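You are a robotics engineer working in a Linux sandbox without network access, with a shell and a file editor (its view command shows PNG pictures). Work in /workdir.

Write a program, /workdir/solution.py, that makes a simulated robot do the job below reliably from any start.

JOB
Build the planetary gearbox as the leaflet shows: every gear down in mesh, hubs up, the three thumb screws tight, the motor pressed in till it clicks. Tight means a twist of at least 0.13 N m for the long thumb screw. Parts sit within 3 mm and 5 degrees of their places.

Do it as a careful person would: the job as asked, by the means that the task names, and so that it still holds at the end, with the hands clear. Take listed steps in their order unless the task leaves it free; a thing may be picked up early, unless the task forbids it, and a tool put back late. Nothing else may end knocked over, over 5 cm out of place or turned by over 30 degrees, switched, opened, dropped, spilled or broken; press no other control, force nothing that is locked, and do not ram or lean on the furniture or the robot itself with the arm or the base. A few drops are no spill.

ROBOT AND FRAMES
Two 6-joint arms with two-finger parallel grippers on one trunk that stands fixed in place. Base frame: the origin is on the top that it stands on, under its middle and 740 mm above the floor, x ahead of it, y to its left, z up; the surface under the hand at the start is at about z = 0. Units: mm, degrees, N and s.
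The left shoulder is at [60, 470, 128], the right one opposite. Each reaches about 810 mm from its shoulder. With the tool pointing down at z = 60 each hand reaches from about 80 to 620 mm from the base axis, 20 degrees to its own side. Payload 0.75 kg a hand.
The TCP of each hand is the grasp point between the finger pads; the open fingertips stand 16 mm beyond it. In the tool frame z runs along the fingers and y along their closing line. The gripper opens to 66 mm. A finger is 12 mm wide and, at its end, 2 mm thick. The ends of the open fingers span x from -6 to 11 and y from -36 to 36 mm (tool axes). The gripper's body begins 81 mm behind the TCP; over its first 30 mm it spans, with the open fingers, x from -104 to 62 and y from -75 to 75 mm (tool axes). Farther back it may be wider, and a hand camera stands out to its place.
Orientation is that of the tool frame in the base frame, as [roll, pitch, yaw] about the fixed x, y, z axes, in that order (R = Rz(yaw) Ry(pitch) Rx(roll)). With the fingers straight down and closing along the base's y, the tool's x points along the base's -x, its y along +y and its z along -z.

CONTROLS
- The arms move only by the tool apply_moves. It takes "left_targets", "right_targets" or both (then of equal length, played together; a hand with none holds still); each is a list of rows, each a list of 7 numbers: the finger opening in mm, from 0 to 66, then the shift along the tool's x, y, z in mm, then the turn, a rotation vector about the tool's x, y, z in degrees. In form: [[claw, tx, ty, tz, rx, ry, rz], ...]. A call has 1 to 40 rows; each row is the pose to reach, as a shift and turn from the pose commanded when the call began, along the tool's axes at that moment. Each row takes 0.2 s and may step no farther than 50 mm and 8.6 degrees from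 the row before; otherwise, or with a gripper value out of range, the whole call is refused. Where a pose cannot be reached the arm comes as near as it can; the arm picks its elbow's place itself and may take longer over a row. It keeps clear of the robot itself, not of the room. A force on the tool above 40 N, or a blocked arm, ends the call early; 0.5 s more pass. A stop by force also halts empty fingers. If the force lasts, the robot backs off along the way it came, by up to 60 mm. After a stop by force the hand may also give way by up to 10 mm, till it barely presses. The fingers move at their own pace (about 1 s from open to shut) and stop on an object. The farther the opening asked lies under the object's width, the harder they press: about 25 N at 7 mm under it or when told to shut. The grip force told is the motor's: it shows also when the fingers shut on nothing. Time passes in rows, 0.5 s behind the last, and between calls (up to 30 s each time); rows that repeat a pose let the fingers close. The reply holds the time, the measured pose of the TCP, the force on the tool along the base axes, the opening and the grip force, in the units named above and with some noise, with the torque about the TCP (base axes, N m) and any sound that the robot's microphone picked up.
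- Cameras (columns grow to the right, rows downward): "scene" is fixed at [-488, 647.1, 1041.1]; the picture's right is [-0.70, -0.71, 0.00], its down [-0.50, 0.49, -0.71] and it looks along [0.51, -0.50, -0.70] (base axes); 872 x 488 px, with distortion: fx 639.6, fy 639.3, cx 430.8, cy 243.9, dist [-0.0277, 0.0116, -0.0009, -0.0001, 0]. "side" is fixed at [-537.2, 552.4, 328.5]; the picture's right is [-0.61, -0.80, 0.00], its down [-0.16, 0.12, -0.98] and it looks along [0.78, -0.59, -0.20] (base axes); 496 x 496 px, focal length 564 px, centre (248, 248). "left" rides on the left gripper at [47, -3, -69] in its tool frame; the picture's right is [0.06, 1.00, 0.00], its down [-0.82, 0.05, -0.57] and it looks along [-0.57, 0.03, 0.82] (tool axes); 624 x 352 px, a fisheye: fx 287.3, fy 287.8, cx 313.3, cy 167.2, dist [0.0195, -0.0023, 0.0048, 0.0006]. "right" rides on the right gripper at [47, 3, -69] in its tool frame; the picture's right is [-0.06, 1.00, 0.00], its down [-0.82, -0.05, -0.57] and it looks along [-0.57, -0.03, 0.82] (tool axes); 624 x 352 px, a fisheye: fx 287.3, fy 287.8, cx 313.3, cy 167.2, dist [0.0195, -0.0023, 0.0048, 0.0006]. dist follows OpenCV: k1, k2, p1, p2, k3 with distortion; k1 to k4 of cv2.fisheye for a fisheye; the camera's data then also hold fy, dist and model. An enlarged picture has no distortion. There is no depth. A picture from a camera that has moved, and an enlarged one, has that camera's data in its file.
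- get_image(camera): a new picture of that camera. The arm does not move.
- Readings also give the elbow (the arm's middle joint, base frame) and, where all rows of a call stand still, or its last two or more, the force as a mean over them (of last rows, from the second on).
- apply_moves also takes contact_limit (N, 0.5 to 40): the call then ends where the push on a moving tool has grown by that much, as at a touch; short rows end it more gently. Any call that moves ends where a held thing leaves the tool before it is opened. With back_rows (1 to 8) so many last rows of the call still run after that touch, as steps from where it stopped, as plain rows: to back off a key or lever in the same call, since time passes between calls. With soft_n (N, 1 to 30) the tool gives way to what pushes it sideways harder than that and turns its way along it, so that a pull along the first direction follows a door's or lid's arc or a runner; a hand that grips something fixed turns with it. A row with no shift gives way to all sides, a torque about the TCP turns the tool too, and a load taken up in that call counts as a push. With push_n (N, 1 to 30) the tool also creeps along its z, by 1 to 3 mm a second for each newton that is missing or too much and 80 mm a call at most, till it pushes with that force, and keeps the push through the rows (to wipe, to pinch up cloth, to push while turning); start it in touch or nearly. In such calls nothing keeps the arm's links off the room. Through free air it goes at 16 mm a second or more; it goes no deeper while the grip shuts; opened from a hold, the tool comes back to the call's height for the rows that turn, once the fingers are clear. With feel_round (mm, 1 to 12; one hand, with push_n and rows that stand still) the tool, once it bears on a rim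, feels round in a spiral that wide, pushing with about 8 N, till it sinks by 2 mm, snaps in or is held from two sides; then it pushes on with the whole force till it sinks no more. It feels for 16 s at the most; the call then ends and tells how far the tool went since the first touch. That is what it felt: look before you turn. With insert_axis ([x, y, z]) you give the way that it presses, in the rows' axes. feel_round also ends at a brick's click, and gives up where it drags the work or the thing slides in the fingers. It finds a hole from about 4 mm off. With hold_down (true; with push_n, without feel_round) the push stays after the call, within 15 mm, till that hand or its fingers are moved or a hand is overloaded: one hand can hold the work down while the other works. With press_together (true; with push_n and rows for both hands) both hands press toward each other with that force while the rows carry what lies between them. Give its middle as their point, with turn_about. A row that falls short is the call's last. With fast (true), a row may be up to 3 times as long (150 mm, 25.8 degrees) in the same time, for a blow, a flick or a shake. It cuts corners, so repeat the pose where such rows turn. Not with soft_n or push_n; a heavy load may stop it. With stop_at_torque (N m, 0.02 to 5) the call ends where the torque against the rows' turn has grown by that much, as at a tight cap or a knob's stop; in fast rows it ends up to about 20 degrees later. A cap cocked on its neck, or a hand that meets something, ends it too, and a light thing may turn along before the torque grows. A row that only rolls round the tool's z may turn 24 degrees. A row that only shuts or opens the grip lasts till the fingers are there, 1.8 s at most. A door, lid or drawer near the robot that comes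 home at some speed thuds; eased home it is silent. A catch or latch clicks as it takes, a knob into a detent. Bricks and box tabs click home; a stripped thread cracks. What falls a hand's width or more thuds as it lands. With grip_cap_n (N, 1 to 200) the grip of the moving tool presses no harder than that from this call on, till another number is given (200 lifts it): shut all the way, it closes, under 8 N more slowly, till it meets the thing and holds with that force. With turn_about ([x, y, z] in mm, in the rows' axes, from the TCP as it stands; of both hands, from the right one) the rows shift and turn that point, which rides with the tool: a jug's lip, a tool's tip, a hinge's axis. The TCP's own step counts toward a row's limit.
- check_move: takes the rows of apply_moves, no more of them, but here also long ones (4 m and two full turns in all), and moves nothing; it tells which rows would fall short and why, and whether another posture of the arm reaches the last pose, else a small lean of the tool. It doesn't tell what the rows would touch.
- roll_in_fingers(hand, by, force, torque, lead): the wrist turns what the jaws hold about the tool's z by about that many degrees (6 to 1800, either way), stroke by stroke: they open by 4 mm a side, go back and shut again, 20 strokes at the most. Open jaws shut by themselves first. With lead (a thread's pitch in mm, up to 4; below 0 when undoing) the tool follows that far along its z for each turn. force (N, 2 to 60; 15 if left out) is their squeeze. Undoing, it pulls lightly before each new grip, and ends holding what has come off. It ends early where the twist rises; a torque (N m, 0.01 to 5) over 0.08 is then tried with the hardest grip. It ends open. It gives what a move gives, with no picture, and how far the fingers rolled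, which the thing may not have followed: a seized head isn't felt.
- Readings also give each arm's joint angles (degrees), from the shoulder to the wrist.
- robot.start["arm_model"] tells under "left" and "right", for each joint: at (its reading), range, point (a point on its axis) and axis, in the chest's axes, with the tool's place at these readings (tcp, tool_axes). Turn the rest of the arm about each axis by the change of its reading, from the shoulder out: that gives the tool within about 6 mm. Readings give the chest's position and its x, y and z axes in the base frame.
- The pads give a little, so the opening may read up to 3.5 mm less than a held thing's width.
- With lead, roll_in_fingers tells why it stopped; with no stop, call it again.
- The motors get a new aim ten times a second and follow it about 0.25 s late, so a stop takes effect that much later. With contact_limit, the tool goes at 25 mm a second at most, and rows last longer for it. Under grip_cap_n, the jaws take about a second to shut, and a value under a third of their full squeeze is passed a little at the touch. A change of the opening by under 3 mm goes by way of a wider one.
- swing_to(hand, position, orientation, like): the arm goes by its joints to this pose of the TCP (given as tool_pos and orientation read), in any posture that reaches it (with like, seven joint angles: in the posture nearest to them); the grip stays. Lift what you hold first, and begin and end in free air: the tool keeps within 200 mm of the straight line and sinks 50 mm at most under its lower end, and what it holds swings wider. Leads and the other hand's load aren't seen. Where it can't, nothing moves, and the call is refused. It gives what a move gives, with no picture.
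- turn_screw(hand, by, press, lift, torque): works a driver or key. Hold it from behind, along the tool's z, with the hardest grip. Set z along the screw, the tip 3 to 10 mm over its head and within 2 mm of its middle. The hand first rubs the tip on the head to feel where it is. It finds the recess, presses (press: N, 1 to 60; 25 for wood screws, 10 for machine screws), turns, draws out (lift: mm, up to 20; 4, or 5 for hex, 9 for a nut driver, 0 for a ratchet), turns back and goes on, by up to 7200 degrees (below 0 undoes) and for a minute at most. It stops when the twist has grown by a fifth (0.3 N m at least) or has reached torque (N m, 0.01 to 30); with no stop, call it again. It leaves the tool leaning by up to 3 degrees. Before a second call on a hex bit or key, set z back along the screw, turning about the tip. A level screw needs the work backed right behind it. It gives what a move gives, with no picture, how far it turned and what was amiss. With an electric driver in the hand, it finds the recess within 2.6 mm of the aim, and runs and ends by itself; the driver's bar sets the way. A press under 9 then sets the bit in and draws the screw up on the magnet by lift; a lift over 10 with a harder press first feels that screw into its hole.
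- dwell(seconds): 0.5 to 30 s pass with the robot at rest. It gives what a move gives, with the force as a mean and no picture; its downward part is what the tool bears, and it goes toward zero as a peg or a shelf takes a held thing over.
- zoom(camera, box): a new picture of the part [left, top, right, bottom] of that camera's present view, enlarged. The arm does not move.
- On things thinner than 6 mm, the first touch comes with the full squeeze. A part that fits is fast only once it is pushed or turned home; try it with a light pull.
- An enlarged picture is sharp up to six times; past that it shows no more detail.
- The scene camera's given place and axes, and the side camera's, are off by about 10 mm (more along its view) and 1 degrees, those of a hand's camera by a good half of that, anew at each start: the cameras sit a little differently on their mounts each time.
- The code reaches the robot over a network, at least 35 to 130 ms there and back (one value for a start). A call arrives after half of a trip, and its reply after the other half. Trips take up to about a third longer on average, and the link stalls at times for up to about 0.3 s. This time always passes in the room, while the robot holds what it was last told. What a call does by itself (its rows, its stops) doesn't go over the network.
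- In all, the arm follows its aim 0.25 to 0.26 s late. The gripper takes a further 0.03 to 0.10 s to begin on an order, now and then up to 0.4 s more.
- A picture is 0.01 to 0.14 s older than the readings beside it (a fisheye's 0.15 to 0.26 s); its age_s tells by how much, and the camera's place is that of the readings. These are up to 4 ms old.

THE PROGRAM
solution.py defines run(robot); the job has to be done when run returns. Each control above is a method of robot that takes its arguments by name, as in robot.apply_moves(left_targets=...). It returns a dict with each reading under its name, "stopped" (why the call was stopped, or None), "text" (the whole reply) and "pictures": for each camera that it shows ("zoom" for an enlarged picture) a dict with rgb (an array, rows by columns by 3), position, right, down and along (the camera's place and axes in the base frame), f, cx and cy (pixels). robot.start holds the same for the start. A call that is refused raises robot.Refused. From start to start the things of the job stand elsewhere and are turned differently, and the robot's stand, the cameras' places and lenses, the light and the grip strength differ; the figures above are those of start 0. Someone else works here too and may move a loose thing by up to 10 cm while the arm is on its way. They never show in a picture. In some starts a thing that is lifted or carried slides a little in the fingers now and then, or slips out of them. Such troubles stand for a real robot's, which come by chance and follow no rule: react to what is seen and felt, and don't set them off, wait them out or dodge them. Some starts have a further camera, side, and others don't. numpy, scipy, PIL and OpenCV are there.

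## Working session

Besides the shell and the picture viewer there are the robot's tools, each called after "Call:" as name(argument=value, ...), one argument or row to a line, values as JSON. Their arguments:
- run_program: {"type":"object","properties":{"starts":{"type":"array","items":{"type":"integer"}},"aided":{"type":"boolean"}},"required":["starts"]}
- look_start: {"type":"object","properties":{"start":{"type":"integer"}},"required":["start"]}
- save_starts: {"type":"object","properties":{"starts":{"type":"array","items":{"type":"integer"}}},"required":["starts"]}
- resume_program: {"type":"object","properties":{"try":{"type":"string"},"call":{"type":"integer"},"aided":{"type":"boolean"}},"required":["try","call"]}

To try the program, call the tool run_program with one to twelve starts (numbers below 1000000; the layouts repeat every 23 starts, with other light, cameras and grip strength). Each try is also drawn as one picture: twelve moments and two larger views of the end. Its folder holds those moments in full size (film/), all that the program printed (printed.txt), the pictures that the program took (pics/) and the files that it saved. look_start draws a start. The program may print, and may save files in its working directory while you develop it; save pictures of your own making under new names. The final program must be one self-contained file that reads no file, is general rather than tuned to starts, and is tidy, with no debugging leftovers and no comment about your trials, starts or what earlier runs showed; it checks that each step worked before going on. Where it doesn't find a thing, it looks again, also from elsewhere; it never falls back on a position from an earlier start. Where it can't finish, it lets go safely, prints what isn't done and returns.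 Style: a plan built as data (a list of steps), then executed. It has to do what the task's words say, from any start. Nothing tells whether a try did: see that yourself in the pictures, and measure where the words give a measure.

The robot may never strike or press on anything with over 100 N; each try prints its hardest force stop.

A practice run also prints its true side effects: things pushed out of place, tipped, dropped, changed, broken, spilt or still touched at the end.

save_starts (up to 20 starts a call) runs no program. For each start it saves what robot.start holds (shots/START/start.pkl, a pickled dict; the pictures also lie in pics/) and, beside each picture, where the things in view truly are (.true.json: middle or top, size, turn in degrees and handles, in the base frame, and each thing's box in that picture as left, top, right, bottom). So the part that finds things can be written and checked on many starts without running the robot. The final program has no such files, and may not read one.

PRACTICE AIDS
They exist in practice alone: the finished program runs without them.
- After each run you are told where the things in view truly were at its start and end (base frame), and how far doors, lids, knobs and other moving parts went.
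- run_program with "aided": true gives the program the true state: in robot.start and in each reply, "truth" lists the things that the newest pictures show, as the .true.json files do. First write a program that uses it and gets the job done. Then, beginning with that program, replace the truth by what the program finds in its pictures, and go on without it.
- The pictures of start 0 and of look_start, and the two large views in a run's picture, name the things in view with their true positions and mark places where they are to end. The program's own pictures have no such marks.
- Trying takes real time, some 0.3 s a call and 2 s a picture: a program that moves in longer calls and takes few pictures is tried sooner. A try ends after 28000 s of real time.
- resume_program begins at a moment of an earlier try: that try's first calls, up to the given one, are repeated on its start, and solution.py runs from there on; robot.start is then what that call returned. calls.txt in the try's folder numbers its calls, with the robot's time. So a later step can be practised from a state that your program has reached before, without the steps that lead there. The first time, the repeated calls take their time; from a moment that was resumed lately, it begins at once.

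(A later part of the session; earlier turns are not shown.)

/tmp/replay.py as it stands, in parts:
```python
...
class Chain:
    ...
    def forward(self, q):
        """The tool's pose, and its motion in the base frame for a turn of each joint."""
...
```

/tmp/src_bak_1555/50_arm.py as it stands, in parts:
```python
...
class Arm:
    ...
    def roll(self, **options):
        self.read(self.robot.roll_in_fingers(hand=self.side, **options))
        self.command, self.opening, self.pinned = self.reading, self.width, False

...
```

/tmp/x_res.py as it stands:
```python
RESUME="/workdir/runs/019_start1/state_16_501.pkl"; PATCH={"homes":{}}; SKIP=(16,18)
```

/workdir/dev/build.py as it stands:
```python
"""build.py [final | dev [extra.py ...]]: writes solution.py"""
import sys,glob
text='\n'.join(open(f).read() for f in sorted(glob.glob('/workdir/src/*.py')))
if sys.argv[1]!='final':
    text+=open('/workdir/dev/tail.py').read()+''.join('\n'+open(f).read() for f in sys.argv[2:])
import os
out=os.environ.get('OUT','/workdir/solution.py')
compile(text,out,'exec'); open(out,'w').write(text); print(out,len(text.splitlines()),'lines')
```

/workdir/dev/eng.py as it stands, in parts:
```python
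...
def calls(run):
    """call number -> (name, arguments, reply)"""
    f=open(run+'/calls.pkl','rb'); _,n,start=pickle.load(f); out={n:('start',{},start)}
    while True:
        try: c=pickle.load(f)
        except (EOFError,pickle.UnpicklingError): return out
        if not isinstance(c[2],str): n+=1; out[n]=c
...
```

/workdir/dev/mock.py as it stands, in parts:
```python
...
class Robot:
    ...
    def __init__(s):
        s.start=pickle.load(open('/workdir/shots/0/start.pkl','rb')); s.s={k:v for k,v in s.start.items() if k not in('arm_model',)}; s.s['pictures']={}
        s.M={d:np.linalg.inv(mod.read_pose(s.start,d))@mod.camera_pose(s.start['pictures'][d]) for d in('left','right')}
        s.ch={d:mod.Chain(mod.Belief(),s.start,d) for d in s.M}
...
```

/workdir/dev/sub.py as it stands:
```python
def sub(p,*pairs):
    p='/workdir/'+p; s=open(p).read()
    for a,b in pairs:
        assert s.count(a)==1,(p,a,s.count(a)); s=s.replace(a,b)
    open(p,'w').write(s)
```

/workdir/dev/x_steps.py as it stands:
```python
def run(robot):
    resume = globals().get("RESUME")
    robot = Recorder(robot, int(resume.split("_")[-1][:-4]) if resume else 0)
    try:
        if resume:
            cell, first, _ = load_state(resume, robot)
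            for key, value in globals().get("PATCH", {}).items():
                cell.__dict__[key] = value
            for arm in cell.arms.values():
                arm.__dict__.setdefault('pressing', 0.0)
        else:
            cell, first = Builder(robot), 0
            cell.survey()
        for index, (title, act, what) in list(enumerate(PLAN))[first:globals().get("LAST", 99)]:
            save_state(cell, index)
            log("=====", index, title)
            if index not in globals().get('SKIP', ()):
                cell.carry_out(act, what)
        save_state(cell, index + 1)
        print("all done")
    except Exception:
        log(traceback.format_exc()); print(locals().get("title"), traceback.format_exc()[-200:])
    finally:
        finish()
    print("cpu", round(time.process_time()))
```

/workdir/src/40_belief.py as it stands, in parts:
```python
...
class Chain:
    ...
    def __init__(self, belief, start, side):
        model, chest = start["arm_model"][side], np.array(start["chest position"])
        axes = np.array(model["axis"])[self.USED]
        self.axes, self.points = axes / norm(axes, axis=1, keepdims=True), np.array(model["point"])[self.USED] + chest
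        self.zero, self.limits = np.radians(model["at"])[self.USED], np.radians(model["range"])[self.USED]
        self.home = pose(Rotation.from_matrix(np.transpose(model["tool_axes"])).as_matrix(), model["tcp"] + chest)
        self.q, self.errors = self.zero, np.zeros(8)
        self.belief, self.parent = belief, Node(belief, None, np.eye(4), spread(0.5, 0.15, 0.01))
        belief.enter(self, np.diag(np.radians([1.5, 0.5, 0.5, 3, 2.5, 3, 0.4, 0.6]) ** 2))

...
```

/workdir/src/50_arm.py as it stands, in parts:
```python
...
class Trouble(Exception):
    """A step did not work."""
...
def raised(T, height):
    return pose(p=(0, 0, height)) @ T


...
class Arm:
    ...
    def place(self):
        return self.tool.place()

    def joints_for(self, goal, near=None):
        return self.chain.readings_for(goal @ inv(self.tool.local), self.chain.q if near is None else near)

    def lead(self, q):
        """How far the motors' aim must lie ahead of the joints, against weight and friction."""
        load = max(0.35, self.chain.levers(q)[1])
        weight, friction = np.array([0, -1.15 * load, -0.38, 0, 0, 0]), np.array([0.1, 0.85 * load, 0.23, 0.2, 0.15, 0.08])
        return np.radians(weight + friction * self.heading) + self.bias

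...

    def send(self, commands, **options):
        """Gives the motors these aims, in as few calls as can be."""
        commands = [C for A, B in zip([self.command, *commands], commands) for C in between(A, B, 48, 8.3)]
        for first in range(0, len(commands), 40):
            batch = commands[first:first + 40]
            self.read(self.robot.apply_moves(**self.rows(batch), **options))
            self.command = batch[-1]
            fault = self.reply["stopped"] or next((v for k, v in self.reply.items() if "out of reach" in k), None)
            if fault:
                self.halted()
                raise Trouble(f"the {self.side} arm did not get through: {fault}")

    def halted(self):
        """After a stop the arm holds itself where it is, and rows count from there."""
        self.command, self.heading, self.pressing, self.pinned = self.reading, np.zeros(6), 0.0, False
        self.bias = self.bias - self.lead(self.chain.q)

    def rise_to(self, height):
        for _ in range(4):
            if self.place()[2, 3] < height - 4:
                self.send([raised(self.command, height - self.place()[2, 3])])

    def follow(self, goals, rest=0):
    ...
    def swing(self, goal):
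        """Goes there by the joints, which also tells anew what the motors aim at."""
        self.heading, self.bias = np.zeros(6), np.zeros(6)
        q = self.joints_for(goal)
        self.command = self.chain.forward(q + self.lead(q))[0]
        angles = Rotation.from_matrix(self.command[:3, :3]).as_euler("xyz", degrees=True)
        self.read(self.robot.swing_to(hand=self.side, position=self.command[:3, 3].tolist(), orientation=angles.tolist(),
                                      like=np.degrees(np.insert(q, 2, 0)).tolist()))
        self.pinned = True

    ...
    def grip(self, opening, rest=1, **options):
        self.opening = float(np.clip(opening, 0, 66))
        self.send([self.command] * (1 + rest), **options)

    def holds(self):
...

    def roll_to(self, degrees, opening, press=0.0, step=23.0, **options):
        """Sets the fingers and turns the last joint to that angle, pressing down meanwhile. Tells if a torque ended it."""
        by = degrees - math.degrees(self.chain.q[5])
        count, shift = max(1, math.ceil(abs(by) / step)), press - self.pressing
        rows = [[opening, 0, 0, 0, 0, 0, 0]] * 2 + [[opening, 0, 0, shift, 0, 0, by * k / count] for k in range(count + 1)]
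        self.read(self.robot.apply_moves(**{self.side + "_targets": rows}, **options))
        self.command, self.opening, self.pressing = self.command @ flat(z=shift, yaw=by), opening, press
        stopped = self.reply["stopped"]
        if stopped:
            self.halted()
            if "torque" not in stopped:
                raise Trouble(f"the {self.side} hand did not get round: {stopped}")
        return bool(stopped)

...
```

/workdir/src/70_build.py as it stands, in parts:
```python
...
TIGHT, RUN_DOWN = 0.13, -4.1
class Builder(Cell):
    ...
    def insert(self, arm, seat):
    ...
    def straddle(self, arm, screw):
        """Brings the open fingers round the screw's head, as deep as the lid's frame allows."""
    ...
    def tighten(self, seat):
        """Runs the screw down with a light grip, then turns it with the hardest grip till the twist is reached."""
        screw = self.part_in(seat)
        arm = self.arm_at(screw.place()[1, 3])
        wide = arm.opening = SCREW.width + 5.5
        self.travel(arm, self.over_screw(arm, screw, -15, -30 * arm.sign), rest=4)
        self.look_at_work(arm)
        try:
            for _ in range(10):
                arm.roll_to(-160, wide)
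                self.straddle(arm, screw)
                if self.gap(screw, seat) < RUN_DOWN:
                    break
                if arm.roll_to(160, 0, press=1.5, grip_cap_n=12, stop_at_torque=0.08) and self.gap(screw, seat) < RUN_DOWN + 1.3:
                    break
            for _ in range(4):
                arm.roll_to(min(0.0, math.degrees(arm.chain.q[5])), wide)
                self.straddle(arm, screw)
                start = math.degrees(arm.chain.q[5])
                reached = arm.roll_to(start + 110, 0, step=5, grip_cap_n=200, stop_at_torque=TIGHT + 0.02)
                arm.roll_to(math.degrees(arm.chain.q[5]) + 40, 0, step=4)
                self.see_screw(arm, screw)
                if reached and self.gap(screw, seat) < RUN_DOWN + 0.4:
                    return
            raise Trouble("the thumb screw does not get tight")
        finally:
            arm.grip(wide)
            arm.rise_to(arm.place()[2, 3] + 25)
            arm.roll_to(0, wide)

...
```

```bash
cd /workdir; python3 - <<'E'
import sys; sys.path.insert(0,'/workdir/dev')
from sub import sub
import pickle
s=pickle.load(open('/workdir/runs/021_start1/calls.pkl','rb'))
import glob
f=sorted(glob.glob('/workdir/shots/*/start.pkl'))[0]
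st=pickle.load(open(f,'rb'))
for side in ('left','right'):
    m=st['arm_model'][side]; print(side, m['axis'][6], m['tool_axes'], m['range'])
sub('src/50_arm.py',
('''    def send(self, commands, **options):
        """Gives the motors these aims, in as few calls as can be."""
''','''    def send(self, commands, exact=True, **options):
        """Gives the motors these aims, in as few calls as can be."""
'''),
('''            fault = self.reply["stopped"] or next((v for k, v in self.reply.items() if "out of reach" in k), None)
            if fault:
                self.halted()
                raise Trouble(f"the {self.side} arm did not get through: {fault}")
''','''            fault = self.reply["stopped"] or self.fell_short()
            if fault:
                self.halted()
                if exact or self.reply["stopped"]:
                    raise Trouble(f"the {self.side} arm did not get through: {fault}")
                return

    def fell_short(self):
        return next((why for key, why in self.reply.items() if "out of reach" in key), None)
'''),
('''                self.send([raised(self.command, height - self.place()[2, 3])])
''','''                self.send([raised(self.command, height - self.place()[2, 3])], exact=False)
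'''),
('''        q = self.joints_for(goal)
        self.command = self.chain.forward(q + self.lead(q))[0]
''','''        q = np.clip(self.joints_for(goal), *(self.chain.limits + (0.08, -0.08)).T)
        self.command = self.chain.forward(q + self.lead(q))[0]
'''),
('''        self.send([self.command] * (1 + rest), **options)
''','''        self.send([self.command] * (1 + rest), exact=False, **options)
'''),
('''    def roll_to(self, degrees, opening, press=0.0, step=23.0, **options):
        """Sets the fingers and turns the last joint to that angle, pressing down meanwhile. Tells if a torque ended it."""
        by = degrees - math.degrees(self.chain.q[5])
''','''    def roll(self):
        """How far the last joint has turned the hand clockwise from its middle."""
        return -math.degrees(self.chain.q[5])

    def roll_to(self, degrees, opening, press=0.0, step=23.0, **options):
        """Sets the fingers and turns the last joint to that angle, pressing down meanwhile. Tells if a torque ended it."""
        by = min(degrees, 160) - self.roll()
'''),
('''        stopped = self.reply["stopped"]
        if stopped:
''','''        stopped = self.reply["stopped"] or self.fell_short()
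        if stopped:
'''))
sub('src/70_build.py',
('''                arm.roll_to(min(0.0, math.degrees(arm.chain.q[5])), wide)
                self.straddle(arm, screw)
                start = math.degrees(arm.chain.q[5])
                reached = arm.roll_to(start + 110, 0, step=5, grip_cap_n=200, stop_at_torque=TIGHT + 0.02)
                arm.roll_to(math.degrees(arm.chain.q[5]) + 40, 0, step=4)
''','''                arm.roll_to(min(0.0, arm.roll()), wide)
                self.straddle(arm, screw)
                reached = arm.roll_to(arm.roll() + 110, 0, step=5, grip_cap_n=200, stop_at_torque=TIGHT + 0.02)
                arm.roll_to(arm.roll() + 40, 0, step=4)
'''))
E
python3 dev/build.py dev dev/x_steps.py /tmp/x_res.py
```

```text
left [0.0081, -0.0111, 0.9999] [[-1.0, 0.0017, 0.0073], [0.0018, 0.9999, 0.0111], [-0.0073, 0.0111, -0.9999]] [[-175.0, 175.0], [-104.0, 70.0], [0.0, 0.0], [2.0, 178.0], [-175.0, 175.0], [-105.0, 126.0], [-175.0, 175.0]]
right [-0.0155, -0.002, -0.9999] [[-0.9999, -0.0013, 0.0147], [-0.0013, 1.0, -0.002], [-0.0147, -0.002, -0.9999]] [[-175.0, 175.0], [-104.0, 70.0], [0.0, 0.0], [2.0, 178.0], [-175.0, 175.0], [-105.0, 126.0], [-175.0, 175.0]]
/workdir/solution.py 1795 lines
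```

Call:
resume_program(
  try="019_start1",
  call=501,
)

```text
start 1: the program ran to its end; ended at 1047 s after 89 calls; force stops 0; side effects: none; picture: runs/022_start1/film.png
truly, at the start (base frame, mm): gearbox stand middle [164.0, 3.0, 20.0], turned -99.0 degrees; wide ball bearing middle [75.0, 140.0, 13.0], turned -90.0 degrees; blue planet carrier middle [95.0, 330.0, 33.0], turned -90.0 degrees; green planet carrier middle [95.0, 230.0, 29.0], turned -90.0 degrees; orange ring gear middle [230.0, 308.0, 23.0], turned -90.0 degrees; yellow planet gear middle [123.0, -132.0, 18.0], turned -90.0 degrees; yellow planet gear middle [123.0, -192.0, 18.0], turned -83.0 degrees; yellow planet gear middle [123.0, -252.0, 18.0], turned -76.0 degrees; orange ring gear middle [230.0, 172.0, 23.0], turned -90.0 degrees; yellow planet gear middle [63.0, -132.0, 18.0], turned -90.0 degrees; yellow planet gear middle [63.0, -192.0, 18.0], turned -83.0 degrees; yellow planet gear middle [63.0, -252.0, 18.0], turned -76.0 degrees; red sun gear middle [137.0, 140.0, 24.0], turned -90.0 degrees; grey gearbox lid middle [237.0, -168.0, 32.0], turned -90.0 degrees; long thumb screw middle [195.0, -348.0, 63.0], turned -90.0 degrees; long thumb screw middle [133.0, -348.0, 63.0], turned -90.0 degrees
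truly, at the end (base frame, mm): gearbox stand middle [163.0, 3.0, 20.0], turned -99.0 degrees; blue planet carrier middle [164.0, 3.0, 42.0], turned -43.0 degrees; green planet carrier middle [164.0, 3.0, 71.0], turned -57.0 degrees; orange ring gear middle [170.0, 2.0, 70.0], turned -99.0 degrees; yellow planet gear middle [157.0, 26.0, 59.0], turned -89.0 degrees; yellow planet gear middle [187.0, -3.0, 59.0], turned -90.0 degrees; yellow planet gear middle [144.0, -10.0, 84.0], turned -63.0 degrees; orange ring gear middle [170.0, 2.0, 45.0], turned -99.0 degrees; yellow planet gear middle [147.0, -14.0, 59.0], turned -91.0 degrees; yellow planet gear middle [162.0, 27.0, 84.0], turned -90.0 degrees; yellow planet gear middle [185.0, -8.0, 84.0], turned -62.0 degrees; red sun gear middle [164.0, 3.0, 91.0], turned -83.0 degrees; grey gearbox lid middle [173.0, 2.0, 103.0], turned -99.0 degrees; long thumb screw middle [146.0, 48.0, 79.0], turned -96.0 degrees; long thumb screw middle [211.0, -4.0, 83.0], turned -60.0 degrees; long thumb screw middle [133.0, -34.0, 83.0], turned -47.0 degrees
all done
cpu 10
```

```bash
cd /workdir; sed -i 's/return -math.degrees(self.chain.q\[5\])/return -self.sign * math.degrees(self.chain.q[5])/' src/50_arm.py; grep -v "fit ring\|fit stand\|fit thumb" runs/022_start1/log.txt | cut -c1-230
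```

```text
[501 0s] ===== 16 thumb screw 1 tight
[501 0s] ===== 17 thumb screw 2 tight
[502 888s]   travel right to [ 200. -320.  205.] yaw 0 miss [ 0.   -0.51 -0.43]
[503 893s]   travel left to [141.66  51.64 152.46] yaw -30 miss [-1.45  0.92 -3.69]
[504 893s]       fit lid: 0.61 n360 paint 1.0 d [-0.38 -0.24 -0.15] [-0.   -0.14 -0.15] chi 1.2 f665 0.2s
[505 896s]   roll_to (-160, 23.3) False q6 159.3 axis [142.66  51.33 148.04] F [-0.1  1.4 -0.6] T 0.0 w 22.9 g 0.0
[506 896s]   see_screw head in tool [ 0.75 -0.42 26.8 ] in lid [-23.41  41.63 -51.67]
[507 898s]   arrive   miss [-0.79 -1.21 -0.56] turn [-0.15 -0.01  0.04] F [0.   0.54 1.34]
[508 900s]   arrive   miss [-0.69 -0.38  0.14] turn [-0.11  0.2  -0.06] F [-0.48 -0.38  1.86]
[509 902s]   arrive   miss [-0.23 -0.04 -0.94] turn [ 0.06 -0.03 -0.06] F [-0.31 -0.03  1.88]
[510 903s]   offset thumb screw [ 0.59  0.06 -0.67] tilt 0.2 turn 3.9
[511 908s]   roll_to (160, 0) False q6 -159.6 axis [142.93  50.51 128.48] F [-0.4 -0.6  0.5] T 0.0 w 16.8 g 10.6
[512 912s]   roll_to (-160, 23.3) False q6 159.4 axis [142.71  50.41 128.88] F [ 0.4 -1.8 -0.3] T -0.02 w 23.8 g 0.0
[513 912s]   see_screw head in tool [-0.1  -0.21  8.16] in lid [-23.71  41.68 -52.22]
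[513 912s]   offset thumb screw [ 0.29  0.11 -1.22] tilt 0.2 turn 4.3
[514 918s]   roll_to (160, 0) False q6 -159.2 axis [142.75  50.85 128.1 ] F [1.4 0.4 0.4] T 0.03 w 16.9 g 11.1
[515 922s]   roll_to (-160, 23.3) False q6 158.8 axis [142.42  51.36 128.6 ] F [ 0.1 -0.2 -1.4] T 0.0 w 22.9 g 0.0
[516 922s]   see_screw head in tool [ 0.82 -0.42  8.57] in lid [-23.88  41.64 -53.12]
[516 922s]   offset thumb screw [ 0.12  0.07 -2.12] tilt 0.1 turn -3.5
[517 927s]   roll_to (160, 0) False q6 -158.9 axis [142.59  51.15 127.9 ] F [ 1.2 -0.4  0.7] T 0.03 w 16.6 g 10.6
[518 932s]   roll_to (-160, 23.3) False q6 159.0 axis [143.21  52.1  128.61] F [-0.2 -0.7  0.2] T 0.0 w 23.7 g 0.1
[519 932s]   see_screw head in tool [1.32 0.04 9.41] in lid [-23.96  41.73 -53.9 ]
[519 932s]   offset thumb screw [ 0.04  0.16 -2.9 ] tilt 0.1 turn 0.6
[520 937s]   roll_to (160, 0) False q6 -158.9 axis [142.47  51.65 127.81] F [0.  0.7 0.2] T 0.01 w 16.9 g 10.8
[521 942s]   roll_to (-160, 23.3) False q6 158.9 axis [142.81  51.67 128.7 ] F [ 0.3 -0.3 -0.7] T 0.0 w 22.9 g 0.0
[522 942s]   see_screw head in tool [ 0.92 -0.36 10.72] in lid [-23.82  41.82 -54.83]
[522 942s]   offset thumb screw [ 0.18  0.25 -3.83] tilt 0.1 turn 3.7
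[523 948s]    * apply_moves {'stopped': 'stopped in row 15 (left hand): the torque grew by the amount asked; the commanded pose is now the measured one', 'stopped in row 15 (left hand)': 'the torque grew by the amount asked; the c
[523 948s]   roll_to (160, 0) True q6 -84.8 axis [141.94  50.48 128.67] F [ 0.7 -1.   0.2] T -0.09 w 16.6 g 11.6
[524 950s]   roll_to (0.0, 23.3) False q6 -0.0 axis [142.05  50.68 128.68] F [-0.2  1.9 -0.9] T 0.02 w 23.7 g 0.0
[525 950s]   see_screw head in tool [-0.    1.   11.15] in lid [-23.86  41.82 -55.55]
[526 952s]    * apply_moves {'stopped': 'stopped in row 6 (left hand): the torque grew by the amount asked; the commanded pose is now the measured one', 'stopped in row 6 (left hand)': 'the torque grew by the amount asked; the com
[526 952s]   roll_to (110.00410457798986, 0) True q6 -6.2 axis [143.14  50.69 128.63] F [-0.8  1.5  0.8] T -0.1 w 16.3 g 23.0
[527 956s]   roll_to (46.17105208702237, 0) False q6 -44.3 axis [142.79  50.27 128.67] F [-1.1  0.5  0.7] T 0.17 w 16.5 g 23.0
[528 956s]   see_screw head in tool [ 0.1   0.13 11.43] in lid [-23.7   41.61 -55.79]
[528 956s]   offset thumb screw [ 0.3   0.04 -4.79] tilt 0.2 turn 2.7
[529 957s]   grip (23.3,) width 23.6 force 0.1 tips [144.16  52.62 128.69] F [-0.66  1.21 -0.83]
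[532 960s]   roll_to (0, 23.3) False q6 -0.7 axis [143.23  51.83 154.99] F [ 0.9 -2.1 -1.4] T 0.04 w 23.6 g 0.0
[532 960s] ===== 18 thumb screw 3 tight
[532 960s] ===== 19 the motor into the lid
[535 966s]   travel left to [200. 320. 205.] yaw 0 miss [-2.23 -0.12 -0.01]
[538 970s]   travel right to [ 251.01 -279.13   95.48] yaw 1 miss [-0.17 -0.13  1.59]
[539 970s]       fit motor: 0.62 n381 paint 1.0 d [-1.15  0.07  0.54] [0.14 0.24 0.  ] chi 1.0 f1030 0.1s
[539 970s]   resight [ 250.25 -279.08   34.33] yaw 0.6 tilt [-0.01 -0.21]
[540 973s]   arrive   miss [-0.17 -0.91  0.91] turn [-0.07 -0.17 -0.07] F [ 0.64 -0.12  2.15]
[541 973s]       fit motor: 0.67 n381 paint 1.0 d [-0.35  0.38  0.32] [-0.03  0.03  0.05] chi 0.7 f900 0.1s
[541 973s]   resight [ 249.99 -278.72   34.54] yaw 0.6 tilt [-0.04 -0.19]
[542 975s]   arrive   miss [ 0.64 -0.48  0.78] turn [-0.08 -0.01  0.22] F [0.17 0.17 2.15]
[543 977s]   arrive   miss [ 0.78 -0.32  0.18] turn [ 0.11 -0.11 -0.09] F [0.11 0.21 2.46]
[544 979s]   grip (30,) width 41.7 force 23.4 tips [ 250.23 -279.16   61.62] F [-0.31 -0.9   2.53]
[546 981s]       fit motor: 0.65 n345 paint 1.0 d [-0.08 -0.5   0.35] [-0.07  0.03 -0.07] chi 0.8 f913 0.1s
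[546 981s]   inspect width 41.7 tips in part [ 0.35 -0.01 26.81] [ -2.78  -0.05 -42.82] yaw 0.0 tilt [-0.12 -0.15]
[547 987s]   travel right to [161.33   5.72 166.46] yaw -8 miss [0.64 0.28 0.22]
[548 987s]       fit motor: 0.65 n345 paint 1.0 d [-0.09 -0.01  0.04] [-0.01  0.13 -0.02] chi 0.2 f912 0.0s
[548 987s]   inspect width 41.7 tips in part [ 0.38  0.   26.79] [ -2.86  -0.06 -42.79] yaw -0.0 tilt [-0.13 -0.03]
[549 987s]       fit lid: 0.59 n336 paint 1.0 d [-0.22  0.19  0.11] [-0.03 -0.07 -0.03] chi 0.7 f664 0.2s
[550 990s]   arrive   miss [ 0.03 -0.31 -0.77] turn [-0.26  0.01 -0.24] F [ 1.97  8.09 -0.89]
[550 990s]   offset motor [ 0.11 -0.41 16.23] tilt 0.3 turn -0.2
[551 992s]   sink 9.2 tips [161.58   6.06 152.26] F [ 1.48  6.73 -0.23]
[551 992s]   offset motor [0.36 0.27 8.83] tilt 0.1 turn -0.3
[552 994s]   sink 11.3 tips [161.49   5.63 145.46] F [ 0.87  3.51 -0.89]
[552 994s]   offset motor [0.33 0.1  2.03] tilt 0.6 turn -0.3
[553 996s]    * apply_moves {'heard': 'snap'}
[553 996s]   sink 4.5 tips [161.18   5.68 143.57] F [1.09 5.3  7.45]
[553 996s]   offset motor [0.02 0.16 0.13] tilt 0.7 turn -0.3
[554 996s]       fit motor: 0.71 n277 paint 1.0 d [-0.12 -0.11  0.15] [-0.19  0.14 -0.01] chi 0.5 f910 0.0s
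[554 996s]   inspect width 41.7 tips in part [ 0.41  0.02 26.69] [ -2.95  -0.17 -42.69] yaw -0.0 tilt [-0.32  0.1 ]
[555 996s]       fit lid: 0.63 n305 paint 1.0 d [ 0.11  0.26 -0.28] [-0.01  0.13 -0.  ] chi 1.1 f576 0.1s
[555 996s]   offset motor [0.04 0.05 0.31] tilt 0.5 turn -0.3
[556 997s]   grip (48,) width 47.7 force 0.1 tips [161.02   5.92 141.34] F [0.86 4.55 2.18]
[558 1000s]       fit motor: 0.74 n313 paint 1.0 d [-0.23 -0.21 -0.07] [-0.54  0.11 -0.  ] chi 0.6 f941 0.3s
[558 1000s]   offset motor [-0.1  -0.07  0.24] tilt 0.1 turn -0.3
[558 1000s]   sits True
[559 1000s]       fit lid: 0.59 n325 paint 1.0 d [-0.04  0.04 -0.27] [ 0.05  0.03 -0.03] chi 0.6 f662 0.1s
[559 1000s] ===== 20 the motor pressed home
[560 1006s]   travel right to [ 200. -320.  205.] yaw 0 miss [-1.35  1.42 -1.06]
[561 1011s]   travel left to [160.75   5.84 176.38] yaw -9 miss [-1.55  0.66 -1.11]
[562 1011s]       fit lid: 0.63 n320 paint 1.0 d [-0.21  0.   -0.23] [-0.23  0.12 -0.06] chi 1.3 f652 0.2s
[563 1011s]       fit motor: 0.71 n221 paint 1.0 d [0.14 0.2  0.36] [ 0.02 -0.14  0.01] chi 0.5 f932 0.3s
[563 1011s]   offset motor [0.02 0.07 0.63] tilt 0.1 turn -0.3
[564 1014s]   arrive   miss [-0.21 -0.39  1.65] turn [-0.31 -0.21  0.09] F [ 1.8  -7.45  1.56]
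[565 1016s]   arrive   miss [-0.46 -0.4   0.2 ] turn [ 0.02 -0.06 -0.01] F [ 1.62 -9.21  1.46]
[566 1020s]   press (15,) tips [160.65   5.64 157.26] F [ 0.15 -0.26 13.84]
[570 1024s]   travel left to [160.88   6.15 176.72] yaw -9 miss [ 0.73  0.89 -0.86]
[571 1024s]       fit lid: 0.66 n313 paint 1.0 d [ 0.01 -0.05 -0.2 ] [-0.18  0.04 -0.02] chi 1.0 f639 0.1s
[572 1024s]       fit motor: 0.73 n222 paint 1.0 d [ 0.   -0.11 -0.14] [-0.06  0.02 -0.04] chi 0.2 f924 0.3s
[572 1024s]   offset motor [ 0.02 -0.03  0.5 ] tilt 0.1 turn -0.3
[573 1027s]   arrive   miss [-0.44 -0.11  1.2 ] turn [-0.28  0.01 -0.17] F [ 1.61 -8.11  1.51]
[574 1030s]   press (30,) tips [160.35   4.75 157.16] F [-0.98  4.58 24.7 ]
[579 1035s]   travel left to [160.86   6.08 176.55] yaw -9 miss [ 0.49  1.14 -1.01]
[580 1035s]       fit lid: 0.66 n312 paint 1.0 d [ 0.03 -0.39 -0.27] [-0.2   0.06 -0.03] chi 1.0 f639 0.1s
[581 1035s]       fit motor: 0.73 n225 paint 1.0 d [ 0.04 -0.1   0.06] [ 0.04 -0.03 -0.02] chi 0.2 f922 0.4s
[581 1035s]   offset motor [ 0.05 -0.11  0.59] tilt 0.1 turn -0.3
[582 1038s]   arrive   miss [-0.83 -0.3   1.08] turn [-0.19 -0.12 -0.05] F [ 1.53 -8.46  1.64]
[583 1042s]   press (30,) tips [160.58   4.31 157.45] F [-0.99  4.43 24.6 ]
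[588 1046s]   travel left to [160.89   5.89 176.58] yaw -9 miss [-0.11  0.2  -1.43]
[589 1046s]       fit lid: 0.66 n314 paint 1.0 d [ 0.05 -0.3  -0.05] [-0.13  0.02 -0.04] chi 0.6 f642 0.1s
[590 1046s]       fit motor: 0.73 n220 paint 1.0 d [-0.02 -0.08  0.06] [ 0.03 -0.02 -0.01] chi 0.1 f923 0.3s
[590 1046s]   offset motor [ 0.03 -0.16  0.64] tilt 0.2 turn -0.3
```

View /workdir/runs/022_start1/film.png

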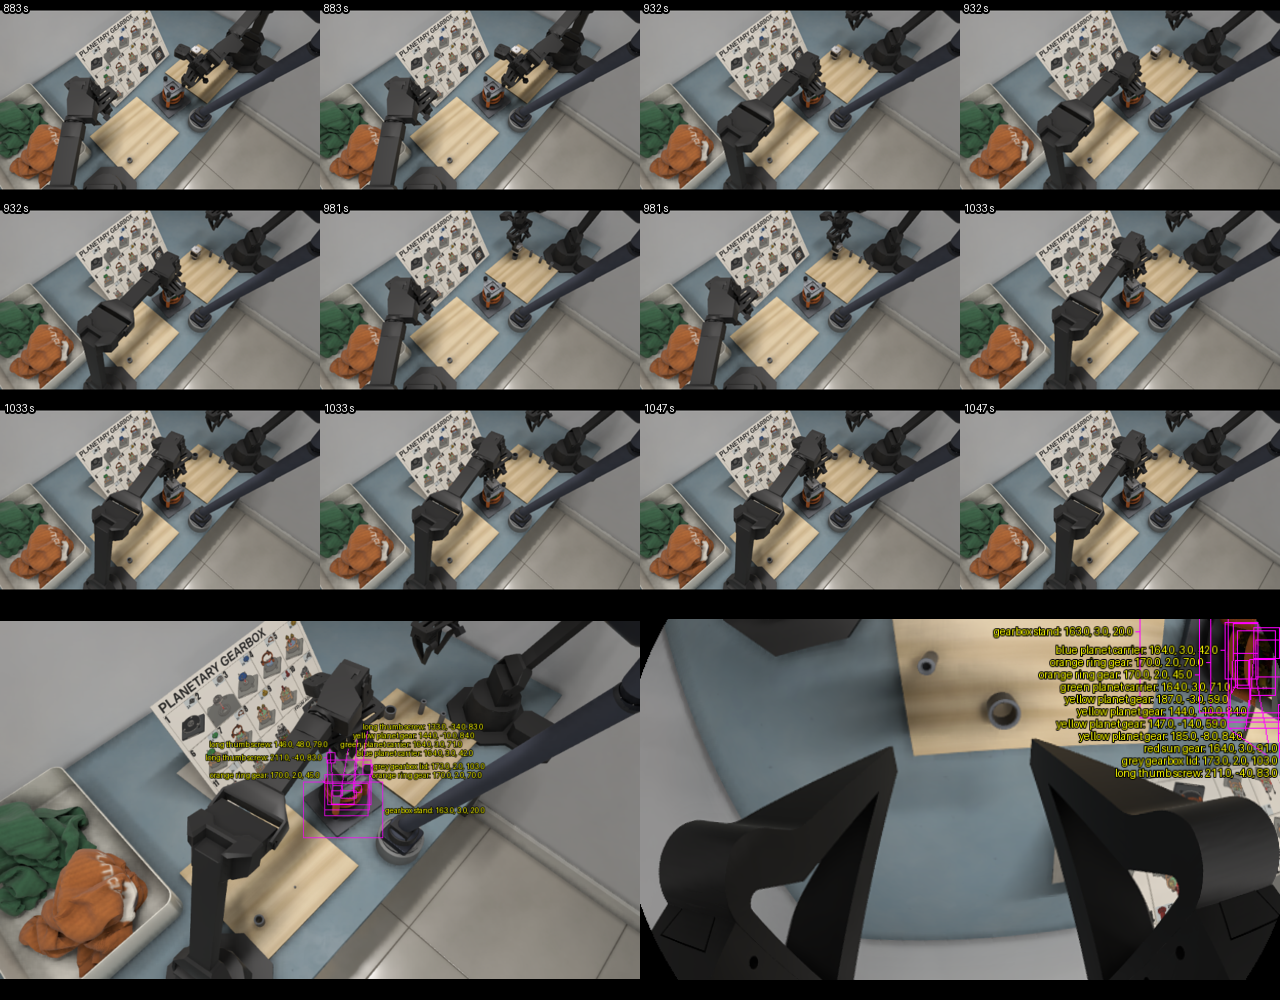

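```bash
cd /workdir; cat src/30_view.py; cat dev/build.py; sed -n 1,60p dev/mock.py
```

```text
# ---------------------------------------------------------------- fitting models to a picture

@dataclass
class Fit:
    """A part's pose in the camera's frame, with what the picture tells about a small motion of the part."""
    T: np.ndarray
    information: np.ndarray
    score: float
    count: int

    def beats(self, least):
        return self.count >= 30 and self.score > least


class View:
    """One undistorted picture, with its edge and colour maps."""

    def __init__(self, picture):
        self.f, self.centre = picture["f"], np.array([picture["cx"], picture["cy"]])
        self.rgb = picture["rgb"].astype(np.float32)
        self.size = np.array(self.rgb.shape[1::-1])
        self.tensor = self._edge_tensor(self.rgb)
        self._coarse, self._colours = {}, {}

    @staticmethod
    def _edge_tensor(rgb, blur=0.9):
        """Gradients of brightness and colour, scaled so that a faint but clear edge has a strength near one."""
        smooth = cv2.GaussianBlur(rgb, (0, 0), blur)
        level = cv2.GaussianBlur(rgb.mean(2), (0, 0), 8) + 25
        mix = np.float32([[0.33, 0.34, 0.33], [0.5, -0.5, 0], [0.25, 0.25, -0.5]])
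        channels = smooth @ mix.T
        gx, gy = (cv2.Scharr(channels, -1, *d, scale=1 / 32) / level[..., None] for d in ((1, 0), (0, 1)))
        tensor = np.dstack([(gx * gx).sum(2), (gx * gy).sum(2), (gy * gy).sum(2)])
        grain = math.sqrt(np.median(tensor[::3, ::3, 0] + tensor[::3, ::3, 2]))
        return tensor / max(2.5 * grain, 0.012) ** 2

    @staticmethod
    def _across(tensor, nx, ny):
        """The strength of an edge across the direction (nx, ny), and the share of the gradient in it."""
        along = tensor[..., 0] * nx * nx + 2 * tensor[..., 1] * nx * ny + tensor[..., 2] * ny * ny
        along = np.maximum(along, 0)
        return np.sqrt(along), along / (tensor[..., 0] + tensor[..., 2] + 1e-9)

    def coarse(self, step):
        """For eight directions, how much of an edge lies near each pixel of the picture shrunk by the step."""
        if step not in self._coarse:
            small = cv2.resize(self.rgb, None, fx=1 / step, fy=1 / step, interpolation=cv2.INTER_AREA)
            tensor, maps = self._edge_tensor(small, 0.5), []
            for a in np.arange(8) * math.pi / 8:
                strength, share = self._across(tensor, math.cos(a), math.sin(a))
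                maps.append(cv2.GaussianBlur(strength / (strength + 2.5) * share ** 4, (0, 0), 0.8))
            self._coarse[step] = np.array(maps, np.float32)
        return self._coarse[step]

    def colour(self, name):
        """Where the picture shows that colour, from 0 to 1."""
        if name not in self._colours:
            hue, saturation, value = cv2.split(cv2.cvtColor(cv2.GaussianBlur(self.rgb, (0, 0), 1) / 255, cv2.COLOR_RGB2HSV))
            self._colours[name] = COLOURS[name](hue, saturation, value).astype(np.float32)
        return self._colours[name]

    def project(self, points):
        return points[..., :2] / np.maximum(points[..., 2:], 1.0) * self.f + self.centre

    def inside(self, pixels, border=3):
        return ((pixels > border) & (pixels < self.size - 1 - border)).all(-1)

    def ray(self, pixel):
        return np.r_[(np.asarray(pixel) - self.centre) / self.f, 1.0]

    def unhidden(self, shape, T, points, others, margin=0.5):
        """Which of the shape's points neither it nor the other things (shape, pose) hide."""
        clear = ~shape.hides(points, inv(T)[:3, 3], -0.12)
        for other, place, *grown in others:
            back = inv(place)
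            clear[clear] = ~other.hides(carry(back @ T, points[clear]), back[:3, 3], grown[0] if grown else margin)
        return clear

    def normals(self, T, points, tangents):
        """Pixels and unit normals of edge points, and how long a unit of their tangents appears."""
        inner = carry(T, points)
        pixels = self.project(inner)
        along = (self.project(inner + 0.1 * tangents @ T[:3, :3].T) - pixels) * inner[:, 2:] / (0.1 * self.f)
        length = norm(along, axis=1) + 1e-9
        return pixels, np.c_[-along[:, 1], along[:, 0]] / length[:, None], length

    def samples(self, shape, T, others, border=3):
        """The edge points of the shape that show in the picture: their indices, the points and the tangents."""
        points, tangents = shape.edges(inv(T)[:3, 3])
        pixels, _, length = self.normals(T, points, tangents)
        keep = np.flatnonzero(self.inside(pixels, border) & (length > 0.2) & (carry(T, points)[:, 2] > 20))
        keep = keep[self.unhidden(shape, T, points[keep], others)]
        return keep, points[keep], tangents[keep]

    def candidates(self, pixels, normals, reach):
        """The edges along each normal: their offsets in pixels and their weights."""
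        steps = np.arange(-reach - 1, reach + 1.1, 0.7)
        spots = pixels[:, None] + steps[:, None] * normals[:, None]
        side = np.c_[normals[:, 1], -normals[:, 0]][:, None]
        tensor = sum(cv2.remap(self.tensor, (spots + k * side).astype(np.float32), None, cv2.INTER_LINEAR)
                     for k in (-1.2, 0, 1.2)) / 3
        strength, share = self._across(tensor, normals[:, :1], normals[:, 1:])
        before, here, after = strength[:, :-2], strength[:, 1:-1], strength[:, 2:]
        weight = ((here > before) & (here >= after)) * here ** 2 / (here ** 2 + 1.5) * share[:, 1:-1] ** 4
        weight *= 0.75 + 0.25 * here / (here + 6)
        offset = steps[1:-1] + 0.35 * (before - after) / np.minimum(before - 2 * here + after, -1e-9)
        best = np.argsort(-weight, axis=1)[:, :max(3, int(reach) // 2 + 1)]
        return np.take_along_axis(offset, best, 1).clip(-99, 99), np.take_along_axis(weight, best, 1)

    def slopes(self, T, points, normals):
        """How far each point moves along its normal (pixels) for a small motion of the part in its own frame."""
        inner = carry(T, points)
        depth = inner[:, 2:]
        push = np.c_[normals, -(normals * inner[:, :2]).sum(1, keepdims=True) / depth] * self.f / depth @ T[:3, :3]
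        return np.c_[push, np.cross(points, push)]

    def fit(self, shape, T, covariance, others=(), start=None, reaches=(9, 4, 3)):
        """Draws the model onto the edges. T and the covariance (of a motion in the part's frame) are the prior."""
        prior, stiffness = T, inv(covariance)
        T = T if start is None else start
        information, score, points = np.zeros((6, 6)), 0.0, ()
        for reach in reaches:
            _, points, tangents = self.samples(shape, T, others)
            if len(points) < 12:
                return Fit(T, np.zeros((6, 6)), 0.0, len(points))
            pixels, normals, _ = self.normals(T, points, tangents)
            offset, weight = self.candidates(pixels, normals, reach)
            J = self.slopes(T, points, normals)
            base = untwist(inv(prior) @ T)
            worth = min(1.0, 150 / len(points))
            moves = self._starts(J, covariance, reach) if reach > 4 else np.zeros((1, 6))
            for width in np.geomspace(max(reach / 4, 1.0), 0.8, 7):
                miss = offset - (moves @ J.T)[..., None]
                near = weight * np.exp(-0.5 * (miss / width) ** 2)
                total = near.sum(2)
                trust = worth / (total + 0.15) / (1.2 * width) ** 2
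                H = np.einsum("kn,ni,nj->kij", trust * total, J, J, optimize=True)
                pull = (trust * (near * miss).sum(2)) @ J - (base + moves) @ stiffness
                moves = moves + np.linalg.solve(H + stiffness, pull[..., None])[..., 0]
            scores = (weight * np.exp(-0.5 * (offset - (moves @ J.T)[..., None]) ** 2)).max(2).mean(1)
            cost = 0.5 * ((base + moves) @ stiffness * (base + moves)).sum(1)
            best = np.argmax(scores - 0.004 * cost)
            T, information, score = T @ twist(moves[best]), H[best], scores[best]
        return Fit(T, information, float(score), len(points))

    @staticmethod
    def _starts(J, covariance, reach, count=20):
        """First guesses, spread over the motions that the prior allows and that stay within the reach."""
        allowed = inv(inv(covariance) + J.T @ J / len(J) / (0.3 * reach) ** 2)
        draws = np.random.default_rng(0).standard_normal((count, 6)) @ np.linalg.cholesky((allowed + allowed.T) / 2).T
        return np.vstack([np.zeros(6), draws, -draws])

    def slide(self, shape, guesses, reach, others=(), step=2, keep=3):
        """Slides each guessed pose over the picture by up to the reach (pixels); gives the best matches."""
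        r = max(1, int(reach / step))
        maps = np.pad(self.coarse(step), ((0, 0), (2 * r + 2, 2 * r + 2), (2 * r + 2, 2 * r + 2)))
        found = []
        for T in guesses:
            _, points, tangents = self.samples(shape, T, others, border=-reach)
            if len(points) < 12:
                continue
            thin = max(1, len(points) // 220)
            pixels, normals, _ = self.normals(T, points[::thin], tangents[::thin])
            bins = np.rint(np.arctan2(normals[:, 1], normals[:, 0]) * 8 / math.pi).astype(int) % 8
            cells = np.rint((pixels + 0.5) / step - 0.5).astype(int) + r + 2
            cells = cells.clip(0, np.array(maps.shape[:0:-1]) - 2 * r - 1)
            total = sum(maps[b, y:y + 2 * r + 1, x:x + 2 * r + 1] for b, (x, y) in zip(bins, cells)) / len(bins)
            middle = carry(T, points.mean(0))
            for _ in range(2):
                y, x = np.unravel_index(total.argmax(), total.shape)
                shift = np.r_[(np.array([x, y]) - r) * step * middle[2] / self.f, 0]
                found.append((float(total[y, x]), pose(p=shift) @ T))
                total[max(0, y - 3):y + 4, max(0, x - 3):x + 4] = 0
        return [T for _, T in sorted(found, key=lambda item: -item[0])[:keep]]

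    def locate(self, shape, T, covariance, others=()):
        """Fits the model where the prior allows it to be, after a coarse search if that is a wide region."""
        middle = shape.points.mean(0)
        size = norm(shape.points - middle, axis=1).mean()
        seen = carry(T, middle)
        if seen[2] < 30:
            return Fit(T, np.zeros((6, 6)), 0.0, 0)
        pixels = size * self.f / seen[2]
        move = adjoint(pose(T[:3, :3]) @ pose(p=-middle))[:3]
        shifts, ray = move @ covariance @ move.T, seen / norm(seen)
        across = np.eye(3) - np.outer(ray, ray)
        reach = 3 * math.sqrt(np.linalg.eigvalsh(across @ shifts @ across)[-1]) * self.f / seen[2]
        depth = min(0.2, 2.5 * math.sqrt(ray @ shifts @ ray) / norm(seen))
        spin = min(2.5 * math.sqrt(covariance[5, 5]), math.radians(shape.period) / 2)
        if max(reach, pixels * depth, pixels * spin) < 10:
            return self.fit(shape, T, covariance, others)
        step = int(np.clip(round(pixels / 45), 1, 4))
        grain = 3.0 * step / pixels
        spins = np.linspace(-spin, spin, 2 * round(spin / min(grain, math.radians(shape.period or 360) / 5)) + 1)
        scales = np.linspace(-depth, depth, 2 * round(depth / grain) + 1)
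        guesses = [pose(p=seen * (scale - scales.mean())) @ T @ pose(turn([0, 0, a - spins.mean()]))
                   for a in spins for scale in scales]
        starts = self.slide(shape, guesses, min(max(reach, 3 * step), 220), others, step, keep=5)
        fits = [self.fit(shape, T, covariance, others, G, reaches=(12, 7, 4, 3)) for G in starts]
        return max(fits, key=lambda fit: fit.score, default=Fit(T, np.zeros((6, 6)), 0.0, 0))

    def painted_share(self, shape, T, others):
        """The share of the shape's visible spots that show its colour."""
        if not shape.colour:
            return 1.0
        pixels = self.project(carry(T, shape.paint))
        x, y = pixels[self.inside(pixels) & self.unhidden(shape, T, shape.paint, others)].round().astype(int).T
        return float(self.colour(shape.colour)[y, x].mean()) if len(x) > 2 else 1.0

    def spot(self, camera, outline, level, most, taken=()):
        """Where an outline may lie at that height, off the things (shape, pose) that are taken: a list of
        (score, x, y, yaw), from a map of one pixel a millimetre."""
        free = np.ones(self.rgb.shape[:2], np.float32)
        for shape, T in taken:
            corners = cv2.convexHull(self.project(carry(T, shape.points)).clip(-9999, 9999).astype(np.int32))
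            cv2.fillConvexPoly(free, corners, 0)
            cv2.polylines(free, [corners], True, 0, 5)
        side, pad = 520, 62
        middle = camera[:3, 3] + camera[:3, 2] * (level - camera[2, 3]) / camera[2, 2]
        corner = middle[:2] - side / 2
        lens = np.array([[self.f, 0, self.centre[0]], [0, self.f, self.centre[1]], [0, 0, 1]])
        H = lens @ inv(camera)[:3] @ np.array([[1, 0, corner[0]], [0, 1, corner[1]], [0, 0, level], [0, 0, 1]])
        rgb = cv2.warpPerspective(cv2.GaussianBlur(self.rgb, (0, 0), 0.7), H, (side, side),
                                  flags=cv2.INTER_LINEAR | cv2.WARP_INVERSE_MAP, borderMode=cv2.BORDER_REFLECT)
        shown = cv2.warpPerspective(free, H, (side, side), flags=cv2.WARP_INVERSE_MAP)
        plan = View({"rgb": rgb, "f": 1, "cx": 0, "cy": 0})
        widen = np.ones((3, 3) if norm(outline.points, axis=1).max() > 20 else (1, 1))
        maps = np.pad([cv2.dilate(m, widen) * shown for m in plan.coarse(1)], ((0, 0), (pad, pad), (pad, pad)))

        def mean_at(layers, points):
            return sum(m[y:y + side, x:x + side] for m, (x, y) in zip(layers, np.rint(points[:, :2]).astype(int) + pad)) / len(points)

        yaws, scores = np.arange(0, max(outline.period, 1), 6), []
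        for yaw in yaws:
            tangents = carry(flat(yaw=yaw), outline.tangents)
            bins = np.rint(np.arctan2(tangents[:, 0], -tangents[:, 1]) * 8 / math.pi).astype(int) % 8
            scores.append(mean_at((maps[b] for b in bins), carry(flat(yaw=yaw), outline.points)))
        best, found = np.max(scores, axis=0), []
        if outline.colour:
            best *= mean_at(itertools.repeat(np.pad(plan.colour(outline.colour) * shown, pad)), outline.paint)
        for _ in range(most):
            y, x = np.unravel_index(best.argmax(), best.shape)
            found.append((float(best[y, x]), *(corner + (x, y)), float(yaws[np.argmax([s[y, x] for s in scores])])))
            cv2.circle(best, (int(x), int(y)), 16, 0, -1)
        return found
"""build.py [final | dev [extra.py ...]]: writes solution.py"""
import sys,glob
text='\n'.join(open(f).read() for f in sorted(glob.glob('/workdir/src/*.py')))
if sys.argv[1]!='final':
    text+=open('/workdir/dev/tail.py').read()+''.join('\n'+open(f).read() for f in sys.argv[2:])
import os
out=os.environ.get('OUT','/workdir/solution.py')
compile(text,out,'exec'); open(out,'w').write(text); print(out,len(text.splitlines()),'lines')
"""Kinematic stand-in, only to catch typos before a real try."""
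import pickle,sys,types,numpy as np,os,cv2
from scipy.spatial.transform import Rotation as R
mod=types.ModuleType('sol'); sys.modules['sol']=mod; exec(compile(open('/workdir/solution.py').read(),'/workdir/solution.py','exec'),mod.__dict__)
class Robot:
    class Refused(Exception): pass
    def __init__(s):
        s.start=pickle.load(open('/workdir/shots/0/start.pkl','rb')); s.s={k:v for k,v in s.start.items() if k not in('arm_model',)}; s.s['pictures']={}
        s.M={d:np.linalg.inv(mod.read_pose(s.start,d))@mod.camera_pose(s.start['pictures'][d]) for d in('left','right')}
        s.ch={d:mod.Chain(mod.Belief(),s.start,d) for d in s.M}
    def done(s,side):
        c=s.ch[side]; c.q=c.inverse(mod.read_pose(s.s,side),c.q); s.s[side+'_joint angles']=np.degrees(np.insert(c.q,2,0)); return dict(s.s)
    def apply_moves(s,**k):
        for side in ('left','right'):
            if side+'_targets' in k:
                rows=np.array(k[side+'_targets']); d=np.diff(np.vstack([np.zeros(7),rows])[:,1:],axis=0)
                assert len(rows)<=40 and np.linalg.norm(d[:,:3],axis=1).max()<50 and np.linalg.norm(d[:,3:5],axis=1).max()<8.7 and abs(d[:,5]).max()<24
                if not rows[:,4:6].any(): s.ch[side].q=s.ch[side].q+np.radians([0,0,0,0,0,rows[-1,6]])
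                s.s['stopped']='torque' if k.get('stop_at_torque',0)>.1 else None
                r=rows[-1]; Q=R.from_euler('xyz',s.s[side+'_orientation'],degrees=True); s.s[side+'_width']=min(66,r[0]+7)
                s.s[side+'_tool_pos']=list(s.s[side+'_tool_pos']+Q.apply(r[1:4])); s.s[side+'_orientation']=list((Q*R.from_rotvec(r[4:],degrees=True)).as_euler('xyz',degrees=True))
                return s.done(side)
    def swing_to(s,hand,position,orientation,like=None,**k):
        s.s['stopped']=None
        s.s[hand+'_tool_pos']=position; s.s[hand+'_orientation']=orientation; s.ch[hand].q=np.radians(like)[[0,1,3,4,5,6]]; return s.done(hand)
    def check_move(s,**k): return {'pictures':{}}
    def zoom(s,camera,box):
        assert box[0]<box[2] and box[1]<box[3]
        C=mod.read_pose(s.s,camera)@s.M[camera]; p=pickle.load(open('/workdir/runs/008_start3/st_L00.pkl','rb'))
        return {'pictures':{'zoom':dict(rgb=p['rgb'],f=p['f'],cx=p['cx'],cy=p['cy'],position=C[:3,3],right=C[:3,0],down=C[:3,1],along=C[:3,2])}}
_l=mod.View.locate
def fake(self,shape,T,c,o=()):
    return mod.Fit(T,np.eye(6),.9,100)
mod.View.spot=lambda s,cam,o,l,m,t=():[(.9,cam[0,3]+20+25*i,cam[1,3]+l-40,0) for i in range(m)]
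mod.Arm.lead=lambda s,q:s.bias
mod.RUN_DOWN=5; mod.View.locate=fake; mod.View.painted_share=lambda *a:1.
os.makedirs('/tmp/mock',exist_ok=True); os.chdir('/tmp/mock'); mod.run(Robot()); print('ok')
```

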